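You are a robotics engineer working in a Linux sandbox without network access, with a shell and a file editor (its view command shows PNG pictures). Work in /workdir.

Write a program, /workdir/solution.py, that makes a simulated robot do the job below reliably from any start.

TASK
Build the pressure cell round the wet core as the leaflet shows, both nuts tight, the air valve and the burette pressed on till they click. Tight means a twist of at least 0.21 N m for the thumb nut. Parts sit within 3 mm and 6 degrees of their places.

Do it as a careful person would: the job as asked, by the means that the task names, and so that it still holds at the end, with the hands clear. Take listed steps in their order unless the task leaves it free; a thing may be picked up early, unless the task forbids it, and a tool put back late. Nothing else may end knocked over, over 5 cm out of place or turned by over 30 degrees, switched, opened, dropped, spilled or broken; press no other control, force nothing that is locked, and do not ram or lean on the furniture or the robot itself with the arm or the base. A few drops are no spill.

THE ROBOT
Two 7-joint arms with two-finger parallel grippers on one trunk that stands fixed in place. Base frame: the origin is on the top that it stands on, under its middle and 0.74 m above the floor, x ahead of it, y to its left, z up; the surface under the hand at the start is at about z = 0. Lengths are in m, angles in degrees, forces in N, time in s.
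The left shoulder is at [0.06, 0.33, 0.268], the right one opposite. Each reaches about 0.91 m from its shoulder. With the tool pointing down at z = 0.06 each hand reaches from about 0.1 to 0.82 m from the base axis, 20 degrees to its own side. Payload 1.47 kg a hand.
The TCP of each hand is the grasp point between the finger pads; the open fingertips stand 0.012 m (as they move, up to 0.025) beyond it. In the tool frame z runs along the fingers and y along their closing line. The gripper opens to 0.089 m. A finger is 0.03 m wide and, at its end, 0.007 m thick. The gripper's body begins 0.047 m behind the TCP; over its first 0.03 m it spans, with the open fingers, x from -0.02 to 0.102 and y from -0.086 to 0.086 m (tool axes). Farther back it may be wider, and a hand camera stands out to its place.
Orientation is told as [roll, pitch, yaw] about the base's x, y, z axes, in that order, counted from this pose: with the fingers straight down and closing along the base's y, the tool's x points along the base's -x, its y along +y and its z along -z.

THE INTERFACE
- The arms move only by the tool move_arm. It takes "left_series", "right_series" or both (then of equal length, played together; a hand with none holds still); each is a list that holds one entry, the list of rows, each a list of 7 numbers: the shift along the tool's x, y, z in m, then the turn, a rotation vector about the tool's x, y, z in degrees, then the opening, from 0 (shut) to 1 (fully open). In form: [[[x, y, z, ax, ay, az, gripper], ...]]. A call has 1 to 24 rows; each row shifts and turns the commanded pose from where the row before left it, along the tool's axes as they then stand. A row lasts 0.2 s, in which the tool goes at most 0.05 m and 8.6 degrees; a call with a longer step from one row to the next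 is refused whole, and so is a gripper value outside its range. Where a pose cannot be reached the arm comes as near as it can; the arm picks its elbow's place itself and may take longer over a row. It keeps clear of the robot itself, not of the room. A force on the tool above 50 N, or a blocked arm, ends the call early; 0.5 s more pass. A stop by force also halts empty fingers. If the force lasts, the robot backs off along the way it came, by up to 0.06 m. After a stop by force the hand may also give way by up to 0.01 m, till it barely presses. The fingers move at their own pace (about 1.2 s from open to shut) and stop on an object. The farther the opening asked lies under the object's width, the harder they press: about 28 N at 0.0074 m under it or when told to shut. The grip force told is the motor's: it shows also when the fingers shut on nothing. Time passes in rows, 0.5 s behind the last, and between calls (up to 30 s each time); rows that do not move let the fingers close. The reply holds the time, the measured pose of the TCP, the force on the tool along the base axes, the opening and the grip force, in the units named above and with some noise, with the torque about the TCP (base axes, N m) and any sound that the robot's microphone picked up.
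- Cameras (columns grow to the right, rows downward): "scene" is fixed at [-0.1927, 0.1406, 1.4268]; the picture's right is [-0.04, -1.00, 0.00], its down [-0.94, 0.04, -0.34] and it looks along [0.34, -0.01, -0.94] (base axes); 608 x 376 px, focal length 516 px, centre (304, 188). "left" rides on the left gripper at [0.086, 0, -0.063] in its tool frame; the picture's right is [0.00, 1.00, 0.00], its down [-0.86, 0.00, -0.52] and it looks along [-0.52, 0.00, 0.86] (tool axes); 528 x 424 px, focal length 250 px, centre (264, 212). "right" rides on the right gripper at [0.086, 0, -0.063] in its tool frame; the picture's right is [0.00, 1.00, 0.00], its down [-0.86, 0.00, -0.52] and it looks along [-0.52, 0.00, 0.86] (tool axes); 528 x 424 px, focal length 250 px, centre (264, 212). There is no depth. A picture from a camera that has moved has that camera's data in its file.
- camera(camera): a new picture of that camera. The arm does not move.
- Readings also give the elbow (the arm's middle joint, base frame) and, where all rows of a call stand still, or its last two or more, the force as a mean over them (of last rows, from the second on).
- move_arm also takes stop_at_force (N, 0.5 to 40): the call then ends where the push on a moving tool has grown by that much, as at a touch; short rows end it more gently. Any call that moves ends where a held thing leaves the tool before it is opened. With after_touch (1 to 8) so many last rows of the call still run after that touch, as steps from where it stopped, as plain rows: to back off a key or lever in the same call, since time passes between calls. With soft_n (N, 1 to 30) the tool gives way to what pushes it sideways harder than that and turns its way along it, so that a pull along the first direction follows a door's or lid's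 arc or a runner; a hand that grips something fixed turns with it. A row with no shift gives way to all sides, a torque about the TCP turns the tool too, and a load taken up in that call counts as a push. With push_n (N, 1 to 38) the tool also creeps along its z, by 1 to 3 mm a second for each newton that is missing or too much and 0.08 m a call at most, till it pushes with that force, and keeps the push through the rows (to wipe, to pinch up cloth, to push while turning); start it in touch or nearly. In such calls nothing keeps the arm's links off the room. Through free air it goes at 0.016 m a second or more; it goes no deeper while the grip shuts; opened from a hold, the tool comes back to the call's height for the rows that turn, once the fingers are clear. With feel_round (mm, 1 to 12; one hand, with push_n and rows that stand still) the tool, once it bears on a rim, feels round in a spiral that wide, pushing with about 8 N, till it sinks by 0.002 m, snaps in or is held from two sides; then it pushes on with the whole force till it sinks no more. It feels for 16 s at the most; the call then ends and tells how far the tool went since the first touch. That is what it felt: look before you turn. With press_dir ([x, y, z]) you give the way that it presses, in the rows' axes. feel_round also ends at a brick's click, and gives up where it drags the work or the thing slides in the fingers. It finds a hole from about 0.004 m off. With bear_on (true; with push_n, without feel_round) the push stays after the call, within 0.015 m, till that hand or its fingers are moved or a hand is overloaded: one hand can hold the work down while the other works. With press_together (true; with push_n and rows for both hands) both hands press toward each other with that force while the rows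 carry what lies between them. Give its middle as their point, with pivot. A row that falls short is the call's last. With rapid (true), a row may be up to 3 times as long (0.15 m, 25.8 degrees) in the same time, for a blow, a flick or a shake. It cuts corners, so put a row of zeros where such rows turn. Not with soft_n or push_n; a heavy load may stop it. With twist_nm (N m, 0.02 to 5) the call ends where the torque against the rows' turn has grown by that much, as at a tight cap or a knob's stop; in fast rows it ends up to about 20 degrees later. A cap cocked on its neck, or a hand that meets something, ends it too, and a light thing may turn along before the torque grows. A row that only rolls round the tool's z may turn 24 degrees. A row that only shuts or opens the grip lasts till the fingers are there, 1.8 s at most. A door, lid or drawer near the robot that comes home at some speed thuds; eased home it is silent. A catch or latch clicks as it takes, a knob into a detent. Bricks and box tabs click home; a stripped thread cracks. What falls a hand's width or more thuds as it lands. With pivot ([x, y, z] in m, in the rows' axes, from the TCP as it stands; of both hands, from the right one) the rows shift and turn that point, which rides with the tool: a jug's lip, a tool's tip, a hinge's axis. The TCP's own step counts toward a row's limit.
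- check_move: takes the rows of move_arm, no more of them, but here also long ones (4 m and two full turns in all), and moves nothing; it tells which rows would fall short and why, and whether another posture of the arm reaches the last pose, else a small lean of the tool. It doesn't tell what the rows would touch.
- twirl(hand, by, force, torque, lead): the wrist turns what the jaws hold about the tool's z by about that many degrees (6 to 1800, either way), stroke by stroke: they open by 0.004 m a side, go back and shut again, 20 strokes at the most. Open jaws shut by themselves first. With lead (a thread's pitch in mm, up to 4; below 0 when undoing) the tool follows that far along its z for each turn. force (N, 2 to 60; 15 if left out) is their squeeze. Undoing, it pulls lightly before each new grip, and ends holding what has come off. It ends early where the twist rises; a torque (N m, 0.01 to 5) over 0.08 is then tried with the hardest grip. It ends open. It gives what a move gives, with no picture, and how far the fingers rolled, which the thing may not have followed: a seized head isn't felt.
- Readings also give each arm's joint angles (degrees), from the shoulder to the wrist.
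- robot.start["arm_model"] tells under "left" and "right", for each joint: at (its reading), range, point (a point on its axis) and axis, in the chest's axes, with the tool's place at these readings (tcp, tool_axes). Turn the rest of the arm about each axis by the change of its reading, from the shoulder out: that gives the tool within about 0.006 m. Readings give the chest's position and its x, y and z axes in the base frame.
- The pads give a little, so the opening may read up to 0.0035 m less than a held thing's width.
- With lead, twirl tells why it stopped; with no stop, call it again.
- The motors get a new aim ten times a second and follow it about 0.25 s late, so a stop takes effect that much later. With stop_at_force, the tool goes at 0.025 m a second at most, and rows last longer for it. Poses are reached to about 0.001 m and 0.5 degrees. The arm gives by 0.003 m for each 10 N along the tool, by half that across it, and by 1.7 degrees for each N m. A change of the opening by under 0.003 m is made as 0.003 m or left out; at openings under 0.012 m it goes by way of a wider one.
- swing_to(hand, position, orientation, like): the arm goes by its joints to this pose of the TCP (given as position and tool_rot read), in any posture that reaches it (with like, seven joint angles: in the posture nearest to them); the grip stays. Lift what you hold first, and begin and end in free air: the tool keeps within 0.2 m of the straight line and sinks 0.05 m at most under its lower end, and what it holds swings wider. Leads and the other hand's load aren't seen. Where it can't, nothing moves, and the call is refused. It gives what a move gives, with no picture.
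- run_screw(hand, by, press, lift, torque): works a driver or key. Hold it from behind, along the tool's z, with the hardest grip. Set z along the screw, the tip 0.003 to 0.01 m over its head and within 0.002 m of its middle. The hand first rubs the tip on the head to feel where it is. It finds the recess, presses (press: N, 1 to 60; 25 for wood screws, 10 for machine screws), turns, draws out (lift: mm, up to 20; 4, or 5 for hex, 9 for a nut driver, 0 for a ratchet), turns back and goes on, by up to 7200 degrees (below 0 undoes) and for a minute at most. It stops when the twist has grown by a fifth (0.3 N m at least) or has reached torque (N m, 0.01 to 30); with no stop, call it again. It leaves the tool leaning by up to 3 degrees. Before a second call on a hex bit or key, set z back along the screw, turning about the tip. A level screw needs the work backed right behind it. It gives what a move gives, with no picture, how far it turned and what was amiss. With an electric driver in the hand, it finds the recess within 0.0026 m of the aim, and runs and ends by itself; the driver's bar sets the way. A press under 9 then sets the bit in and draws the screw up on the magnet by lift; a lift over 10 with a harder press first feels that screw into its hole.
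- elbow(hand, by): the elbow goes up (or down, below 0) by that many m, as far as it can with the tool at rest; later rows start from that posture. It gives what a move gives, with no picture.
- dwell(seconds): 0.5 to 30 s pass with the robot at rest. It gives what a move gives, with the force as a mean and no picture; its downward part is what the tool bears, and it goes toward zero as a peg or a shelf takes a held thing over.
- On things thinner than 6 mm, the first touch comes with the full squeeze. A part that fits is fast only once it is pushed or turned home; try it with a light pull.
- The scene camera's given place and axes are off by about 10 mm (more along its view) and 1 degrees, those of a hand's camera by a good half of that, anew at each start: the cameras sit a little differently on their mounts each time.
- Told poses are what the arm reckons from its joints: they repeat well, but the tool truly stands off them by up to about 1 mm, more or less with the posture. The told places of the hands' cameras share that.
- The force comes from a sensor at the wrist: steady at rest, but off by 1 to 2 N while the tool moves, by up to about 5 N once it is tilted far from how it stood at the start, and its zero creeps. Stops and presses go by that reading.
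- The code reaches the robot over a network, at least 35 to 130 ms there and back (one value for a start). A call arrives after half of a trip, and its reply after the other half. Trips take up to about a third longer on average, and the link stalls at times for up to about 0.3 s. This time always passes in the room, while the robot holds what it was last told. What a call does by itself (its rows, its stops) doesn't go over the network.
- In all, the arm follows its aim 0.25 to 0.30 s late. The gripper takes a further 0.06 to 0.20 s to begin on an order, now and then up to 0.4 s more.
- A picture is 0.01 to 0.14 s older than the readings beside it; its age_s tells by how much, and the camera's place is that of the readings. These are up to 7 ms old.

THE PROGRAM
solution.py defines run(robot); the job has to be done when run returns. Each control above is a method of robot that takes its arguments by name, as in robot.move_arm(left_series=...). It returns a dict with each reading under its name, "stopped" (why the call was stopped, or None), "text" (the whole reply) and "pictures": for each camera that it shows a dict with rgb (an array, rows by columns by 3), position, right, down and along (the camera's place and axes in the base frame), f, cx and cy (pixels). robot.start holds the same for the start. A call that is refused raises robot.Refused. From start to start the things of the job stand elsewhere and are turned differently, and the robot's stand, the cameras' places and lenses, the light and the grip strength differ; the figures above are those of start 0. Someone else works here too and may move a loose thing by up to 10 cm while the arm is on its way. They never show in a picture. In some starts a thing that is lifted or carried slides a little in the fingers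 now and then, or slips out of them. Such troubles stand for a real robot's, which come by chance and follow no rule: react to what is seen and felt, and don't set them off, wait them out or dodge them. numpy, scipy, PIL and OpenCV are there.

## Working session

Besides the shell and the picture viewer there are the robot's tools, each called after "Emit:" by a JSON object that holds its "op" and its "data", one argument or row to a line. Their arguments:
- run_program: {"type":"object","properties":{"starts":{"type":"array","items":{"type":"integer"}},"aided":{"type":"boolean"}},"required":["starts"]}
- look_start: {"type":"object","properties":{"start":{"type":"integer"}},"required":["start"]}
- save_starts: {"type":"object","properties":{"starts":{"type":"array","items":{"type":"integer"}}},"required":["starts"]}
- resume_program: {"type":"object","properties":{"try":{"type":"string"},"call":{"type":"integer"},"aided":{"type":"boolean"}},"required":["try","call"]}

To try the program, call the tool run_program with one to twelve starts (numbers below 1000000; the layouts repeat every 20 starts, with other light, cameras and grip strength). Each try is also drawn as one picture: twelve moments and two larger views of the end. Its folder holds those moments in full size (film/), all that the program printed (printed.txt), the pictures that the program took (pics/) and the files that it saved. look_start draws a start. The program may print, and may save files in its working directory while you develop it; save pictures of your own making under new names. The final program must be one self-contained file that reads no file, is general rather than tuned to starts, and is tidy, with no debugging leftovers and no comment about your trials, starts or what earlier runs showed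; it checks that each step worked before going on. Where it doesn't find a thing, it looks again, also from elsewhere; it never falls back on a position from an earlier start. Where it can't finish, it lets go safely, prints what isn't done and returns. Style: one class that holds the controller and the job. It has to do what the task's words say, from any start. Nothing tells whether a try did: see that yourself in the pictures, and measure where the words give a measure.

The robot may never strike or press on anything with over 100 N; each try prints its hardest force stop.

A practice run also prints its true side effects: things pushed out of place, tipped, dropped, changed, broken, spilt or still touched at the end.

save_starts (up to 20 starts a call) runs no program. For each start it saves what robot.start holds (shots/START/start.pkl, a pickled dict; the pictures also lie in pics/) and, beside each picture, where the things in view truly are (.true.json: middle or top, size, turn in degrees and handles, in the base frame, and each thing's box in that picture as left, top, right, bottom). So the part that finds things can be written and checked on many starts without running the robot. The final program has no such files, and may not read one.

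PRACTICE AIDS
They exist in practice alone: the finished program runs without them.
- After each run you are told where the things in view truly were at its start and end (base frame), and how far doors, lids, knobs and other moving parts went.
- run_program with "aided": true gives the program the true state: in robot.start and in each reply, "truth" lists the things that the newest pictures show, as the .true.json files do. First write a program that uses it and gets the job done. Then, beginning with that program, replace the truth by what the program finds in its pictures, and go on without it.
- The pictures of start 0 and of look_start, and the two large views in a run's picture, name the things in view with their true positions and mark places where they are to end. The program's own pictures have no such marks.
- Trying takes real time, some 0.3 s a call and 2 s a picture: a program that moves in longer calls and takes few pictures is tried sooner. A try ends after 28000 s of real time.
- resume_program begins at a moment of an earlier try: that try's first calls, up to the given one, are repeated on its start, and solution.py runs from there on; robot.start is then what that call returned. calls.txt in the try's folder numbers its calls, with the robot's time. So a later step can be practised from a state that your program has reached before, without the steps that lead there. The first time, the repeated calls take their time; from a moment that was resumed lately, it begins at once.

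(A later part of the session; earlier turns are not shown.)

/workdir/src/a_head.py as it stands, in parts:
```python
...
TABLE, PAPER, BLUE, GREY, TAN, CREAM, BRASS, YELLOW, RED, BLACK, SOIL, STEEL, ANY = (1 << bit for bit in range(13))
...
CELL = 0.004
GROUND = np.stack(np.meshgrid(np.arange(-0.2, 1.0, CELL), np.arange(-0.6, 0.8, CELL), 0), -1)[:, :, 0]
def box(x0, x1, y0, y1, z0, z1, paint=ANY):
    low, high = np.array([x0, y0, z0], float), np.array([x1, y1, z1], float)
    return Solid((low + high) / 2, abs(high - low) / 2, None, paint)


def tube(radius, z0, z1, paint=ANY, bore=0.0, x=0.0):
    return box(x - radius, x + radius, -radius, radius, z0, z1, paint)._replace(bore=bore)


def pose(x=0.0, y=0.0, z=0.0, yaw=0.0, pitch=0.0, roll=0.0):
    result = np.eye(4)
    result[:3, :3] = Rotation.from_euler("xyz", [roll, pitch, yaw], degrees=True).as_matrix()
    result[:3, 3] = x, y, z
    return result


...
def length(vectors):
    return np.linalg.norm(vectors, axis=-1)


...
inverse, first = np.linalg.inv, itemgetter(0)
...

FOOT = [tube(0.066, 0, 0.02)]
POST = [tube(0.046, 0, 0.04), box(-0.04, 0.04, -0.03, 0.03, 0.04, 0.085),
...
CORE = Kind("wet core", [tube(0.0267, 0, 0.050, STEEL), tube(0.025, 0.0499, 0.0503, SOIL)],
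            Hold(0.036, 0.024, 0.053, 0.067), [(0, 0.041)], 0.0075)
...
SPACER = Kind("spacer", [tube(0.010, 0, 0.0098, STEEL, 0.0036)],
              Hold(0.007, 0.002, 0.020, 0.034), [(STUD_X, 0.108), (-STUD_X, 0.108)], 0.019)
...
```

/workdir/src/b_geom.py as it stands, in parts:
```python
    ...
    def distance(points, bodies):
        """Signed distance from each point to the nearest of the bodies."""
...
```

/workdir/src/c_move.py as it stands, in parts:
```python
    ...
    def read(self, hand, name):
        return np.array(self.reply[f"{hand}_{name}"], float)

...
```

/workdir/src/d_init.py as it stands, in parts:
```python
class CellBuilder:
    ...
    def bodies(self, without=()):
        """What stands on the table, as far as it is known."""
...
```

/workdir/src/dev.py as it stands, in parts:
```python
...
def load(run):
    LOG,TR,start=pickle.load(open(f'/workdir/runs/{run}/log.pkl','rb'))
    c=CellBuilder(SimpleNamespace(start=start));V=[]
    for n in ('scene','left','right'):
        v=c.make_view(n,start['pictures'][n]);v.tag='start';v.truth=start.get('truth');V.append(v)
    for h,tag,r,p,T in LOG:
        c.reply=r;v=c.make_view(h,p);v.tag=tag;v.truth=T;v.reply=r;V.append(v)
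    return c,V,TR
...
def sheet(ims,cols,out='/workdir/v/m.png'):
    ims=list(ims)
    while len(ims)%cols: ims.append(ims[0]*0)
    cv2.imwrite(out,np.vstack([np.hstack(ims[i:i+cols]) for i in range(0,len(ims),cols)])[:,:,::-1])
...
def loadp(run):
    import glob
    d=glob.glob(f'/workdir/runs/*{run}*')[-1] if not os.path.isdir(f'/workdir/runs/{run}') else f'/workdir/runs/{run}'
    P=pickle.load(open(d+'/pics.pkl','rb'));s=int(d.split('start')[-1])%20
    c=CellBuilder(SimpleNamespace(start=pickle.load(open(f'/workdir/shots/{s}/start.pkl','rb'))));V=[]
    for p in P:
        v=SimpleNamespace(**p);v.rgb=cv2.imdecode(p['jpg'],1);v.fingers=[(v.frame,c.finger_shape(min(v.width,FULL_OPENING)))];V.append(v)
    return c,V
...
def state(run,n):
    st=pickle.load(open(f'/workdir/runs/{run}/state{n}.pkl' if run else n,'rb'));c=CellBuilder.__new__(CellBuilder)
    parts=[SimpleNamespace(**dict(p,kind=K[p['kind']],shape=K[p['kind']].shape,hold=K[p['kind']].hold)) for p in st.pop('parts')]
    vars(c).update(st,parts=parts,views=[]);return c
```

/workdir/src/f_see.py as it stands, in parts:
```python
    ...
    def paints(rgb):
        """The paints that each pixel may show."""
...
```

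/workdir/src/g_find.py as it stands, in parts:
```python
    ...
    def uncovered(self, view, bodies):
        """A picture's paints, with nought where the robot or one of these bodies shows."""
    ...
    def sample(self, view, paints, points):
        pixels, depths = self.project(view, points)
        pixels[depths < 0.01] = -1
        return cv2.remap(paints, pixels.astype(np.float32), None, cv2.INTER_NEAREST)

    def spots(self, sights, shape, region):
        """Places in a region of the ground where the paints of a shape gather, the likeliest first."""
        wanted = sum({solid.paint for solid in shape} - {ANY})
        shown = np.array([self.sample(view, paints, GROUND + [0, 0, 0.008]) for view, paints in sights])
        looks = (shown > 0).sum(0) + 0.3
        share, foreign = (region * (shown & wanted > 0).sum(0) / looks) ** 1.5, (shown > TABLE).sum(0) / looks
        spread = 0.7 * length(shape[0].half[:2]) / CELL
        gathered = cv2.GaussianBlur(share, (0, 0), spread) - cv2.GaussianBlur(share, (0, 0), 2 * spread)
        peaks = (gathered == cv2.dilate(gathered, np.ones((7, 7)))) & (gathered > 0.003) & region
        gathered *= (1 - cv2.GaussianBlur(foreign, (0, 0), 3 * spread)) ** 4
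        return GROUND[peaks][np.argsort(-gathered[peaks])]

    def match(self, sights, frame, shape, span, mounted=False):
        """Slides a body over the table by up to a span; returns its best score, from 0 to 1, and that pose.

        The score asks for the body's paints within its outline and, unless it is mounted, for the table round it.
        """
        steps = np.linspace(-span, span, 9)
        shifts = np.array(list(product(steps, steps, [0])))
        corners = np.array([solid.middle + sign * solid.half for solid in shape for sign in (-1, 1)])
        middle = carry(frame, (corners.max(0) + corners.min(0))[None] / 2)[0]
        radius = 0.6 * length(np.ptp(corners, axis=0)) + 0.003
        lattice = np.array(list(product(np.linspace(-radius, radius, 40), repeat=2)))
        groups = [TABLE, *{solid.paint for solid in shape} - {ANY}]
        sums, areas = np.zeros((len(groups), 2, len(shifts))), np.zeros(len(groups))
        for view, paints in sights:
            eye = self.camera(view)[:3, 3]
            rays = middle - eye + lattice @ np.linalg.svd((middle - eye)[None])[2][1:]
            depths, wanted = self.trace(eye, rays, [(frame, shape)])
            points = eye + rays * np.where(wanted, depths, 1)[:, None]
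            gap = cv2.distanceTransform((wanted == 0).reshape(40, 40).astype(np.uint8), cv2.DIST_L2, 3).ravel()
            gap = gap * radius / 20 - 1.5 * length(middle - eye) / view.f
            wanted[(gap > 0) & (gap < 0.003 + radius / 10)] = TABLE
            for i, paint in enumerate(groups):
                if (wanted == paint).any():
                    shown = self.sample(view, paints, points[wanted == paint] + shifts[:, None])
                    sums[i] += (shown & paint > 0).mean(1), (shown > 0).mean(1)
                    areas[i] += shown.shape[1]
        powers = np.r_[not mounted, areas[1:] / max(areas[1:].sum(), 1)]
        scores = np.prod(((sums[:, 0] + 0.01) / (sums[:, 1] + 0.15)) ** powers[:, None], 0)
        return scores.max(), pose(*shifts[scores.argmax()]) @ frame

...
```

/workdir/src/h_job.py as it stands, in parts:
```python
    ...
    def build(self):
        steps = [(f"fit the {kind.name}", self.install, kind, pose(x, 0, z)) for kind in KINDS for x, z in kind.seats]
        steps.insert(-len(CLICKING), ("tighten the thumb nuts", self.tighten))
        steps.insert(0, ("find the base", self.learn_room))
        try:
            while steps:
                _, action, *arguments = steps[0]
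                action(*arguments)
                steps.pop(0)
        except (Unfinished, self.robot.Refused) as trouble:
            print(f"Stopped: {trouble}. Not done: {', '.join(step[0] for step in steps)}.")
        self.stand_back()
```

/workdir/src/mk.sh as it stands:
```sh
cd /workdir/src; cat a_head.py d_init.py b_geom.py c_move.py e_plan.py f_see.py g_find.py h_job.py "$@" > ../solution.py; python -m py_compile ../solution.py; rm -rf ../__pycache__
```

View /workdir/v/m1.png

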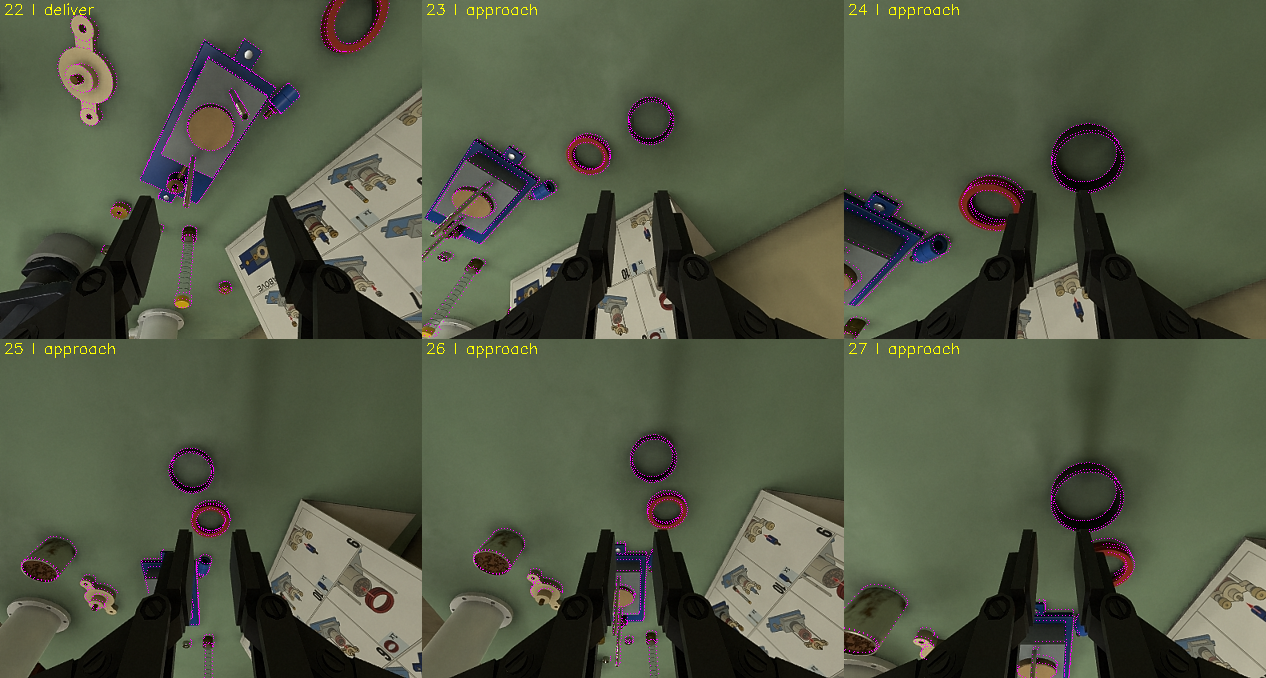

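View /workdir/v/m.png

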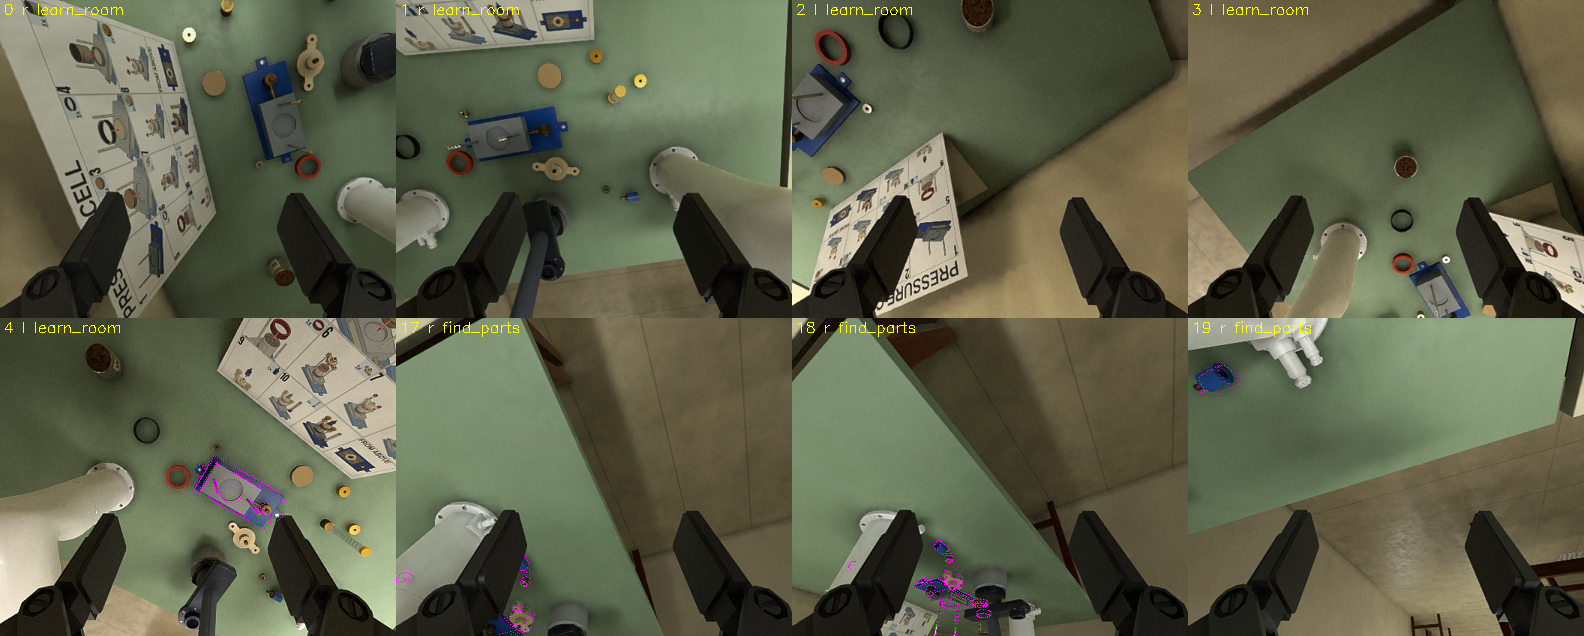

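```bash
cd /workdir/src; cat > t24.py <<'E'
from dev import *
run=sys.argv[1];c,V=loadp(run);V=[v for v in V if v.ctx=='learn_room']
import glob
n=min(int(f.split('state')[-1][:-4]) for f in glob.glob(f'/workdir/runs/{run}/state*'));c=state(run,n)
for v in V: v.paints=c.paints(v.rgb)
c.views=V
acc=np.zeros(GROUND.shape);w=np.zeros(GROUND.shape[:2])
for v in V:
    ok=c.sample(v,c.uncovered(v,c.bodies()),GROUND)>0;acc+=c.sample(v,v.rgb,GROUND)*ok[...,None];w+=ok
im=(acc/np.maximum(w,1)[...,None]).astype(np.uint8);im[cv2.morphologyEx(c.table.astype(np.uint8),cv2.MORPH_GRADIENT,np.ones((2,2)))>0]=(255,0,0)
im=cv2.resize(im,None,fx=2,fy=2);sights=[(v,c.uncovered(v,c.bodies())) for v in V];region=c.table&(c.distance(GROUND,c.bodies())>0.002)
for k,col in ((CORE,(255,255,0)),(SPACER,(0,255,255))):
    for i,s in enumerate(c.spots(sights,k.shape,region)[:12]): cv2.putText(im,str(i),(int((s[0]+0.2)/CELL*2),int((s[1]+0.6)/CELL*2)),0,0.4,col,1)
pv=[]
for v in (V[0],V[3]):
    q=v.rgb.copy();q[v.paints&STEEL>0]=(0,255,255);q[v.paints&SOIL>0]=(255,255,0);q[v.paints==TABLE]=(0,90,0);pv.append(cv2.resize(q,(436,350)))
sheet([np.hstack([im,np.vstack(pv)])],1)
E
python t24.py 022_start94
```

```text
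(no output)
```

View /workdir/v/m.png

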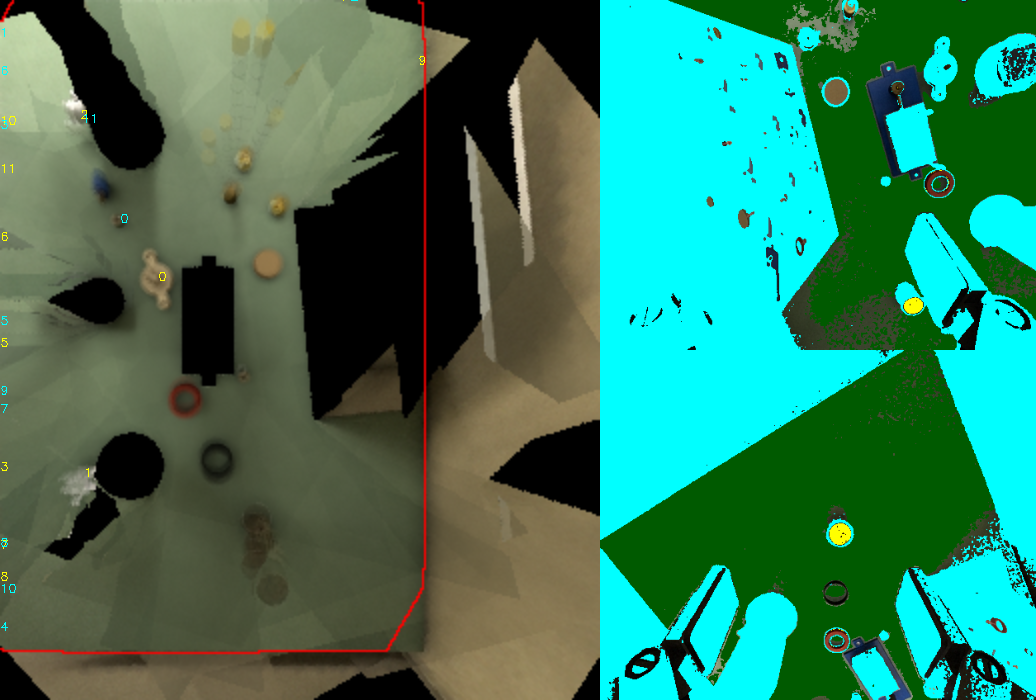

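```bash
cd /workdir/src; python - <<'E'
import re
s=open('a_head.py').read()
s=s.replace("FOOT = [tube(0.066, 0, 0.02)]","FOOT = [tube(0.066, 0, 0.02), box(-0.125, -0.04, -0.055, 0.055, 0, 0.055)]")
open('a_head.py','w').write(s)
s=open('g_find.py').read()
a=s.index("    def spots(");b=s.index("    def match(")
s=s[:a]+'''    def spots(self, sights, shape, region, levels):
        """Places in a region where the paints of a shape gather at one of these heights, the likeliest first."""
        wanted = sum({solid.paint for solid in shape} - {ANY})
        spread, merit = 0.7 * length(shape[0].half[:2]) / CELL, np.zeros(region.shape)
        for level in levels:
            shown = np.array([self.sample(view, paints, GROUND + [0, 0, level]) for view, paints in sights])
            looks = (shown > 0).sum(0) + 0.5
            share, foreign = (region * (shown & wanted > 0).sum(0) / looks) ** 1.5, (shown > ANY).sum(0) / looks
            near, round_it, clutter = (cv2.GaussianBlur(image, (0, 0), times * spread, borderType=cv2.BORDER_CONSTANT)
                                       for image, times in ((share, 1), (share, 2), (foreign, 3)))
            merit = np.maximum(merit, (near - round_it) * (1 - clutter) ** 4)
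        peaks = (merit == cv2.dilate(merit, np.ones((7, 7)))) & (merit > 0.001) & region
        return GROUND[peaks][np.argsort(-merit[peaks])]

'''+s[b:]
open('g_find.py','w').write(s)
E
cat > t25.py <<'E'
from dev import *
import glob
for d in sorted(glob.glob('/workdir/runs/022*')):
    run=d.split('/')[-1];c,V=loadp(run);W=[v for v in V if v.ctx=='learn_room']
    n=min(int(f.split('state')[-1][:-4]) for f in glob.glob(f'{d}/state*'));c=state(run,n)
    for v in W: v.paints=c.paints(v.rgb)
    tr=pickle.load(open(f'/workdir/src/room{[s for s in list(range(40,50))+list(range(51,60)) if s%20==int(run[-2:])%20][0]}.pkl','rb'))['parts'];out=[]
    for p,t in zip(c.parts,tr):
        sights=[(v,c.uncovered(v,c.bodies())) for v in W];region=c.table&(c.distance(GROUND,c.bodies())>0.002)
        T=(t['pose']@pose(z=p.shape[0].middle[2]))[:2,3]
        S=c.spots(sights,p.shape,region,(0.008,0.9*2*p.shape[0].half[2]) if p.kind is CORE else (0.008,));dd=length(S[:,:2]-T);r=np.flatnonzero(dd<0.012)
        out.append('%s%s/%d'%(p.kind.name.split()[-1][:3],r[0] if len(r) else '-',dd.min()*1000));p.pose=t['pose']
    print(run[-2:],*out)
E
time python t25.py
```

```text
81 hea0/1 cor0/5 dis0/1 col0/3 sle0/3 val2/2 bur2/4 nut0/0 nut0/2 spa0/1 spa0/1
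82 hea0/3 cor0/3 dis0/1 col0/3 sle0/2 val0/2 bur2/5 nut1/2 nut0/1 spa0/0 spa0/2
83 hea0/1 cor0/8 dis0/2 col0/3 sle0/4 val1/0 bur2/8 nut1/3 nut0/0 spa1/0 spa0/1
84 hea0/4 cor0/8 dis0/1 col0/5 sle0/2 val1/0 bur2/2 nut0/0 nut0/0 spa0/4 spa0/3
85 hea0/5 cor0/5 dis0/1 col0/5 sle0/6 val0/7 bur1/6 nut0/1 nut0/5 spa0/1 spa0/0
88 hea0/1 cor0/7 dis0/2 col0/5 sle0/1 val0/2 bur2/2 nut1/2 nut0/4 spa1/1 spa0/2
92 hea0/1 cor0/3 dis0/0 col0/2 sle0/3 val2/3 bur2/4 nut0/0 nut0/0 spa0/1 spa0/2
94 hea0/0 cor0/5 dis0/2 col0/3 sle0/1 val1/4 bur1/4 nut0/0 nut0/3 spa1/1 spa0/0
96 hea0/3 cor0/3 dis0/1 col0/4 sle0/3 val0/2 bur2/5 nut0/1 nut0/1 spa1/2 spa0/1
97 hea0/2 cor0/7 dis0/3 col0/1 sle0/5 val0/4 bur2/8 nut0/0 nut0/2 spa0/2 spa0/2
98 hea0/3 cor0/8 dis0/1 col0/5 sle0/4 val0/1 bur2/4 nut0/2 nut0/7 spa0/0 spa0/2
99 hea0/1 cor0/7 dis0/2 col0/6 sle0/4 val1/3 bur2/0 nut0/2 nut0/1 spa0/2 spa0/3
real	0m52.407s
user	0m52.114s
sys	0m1.380s
```

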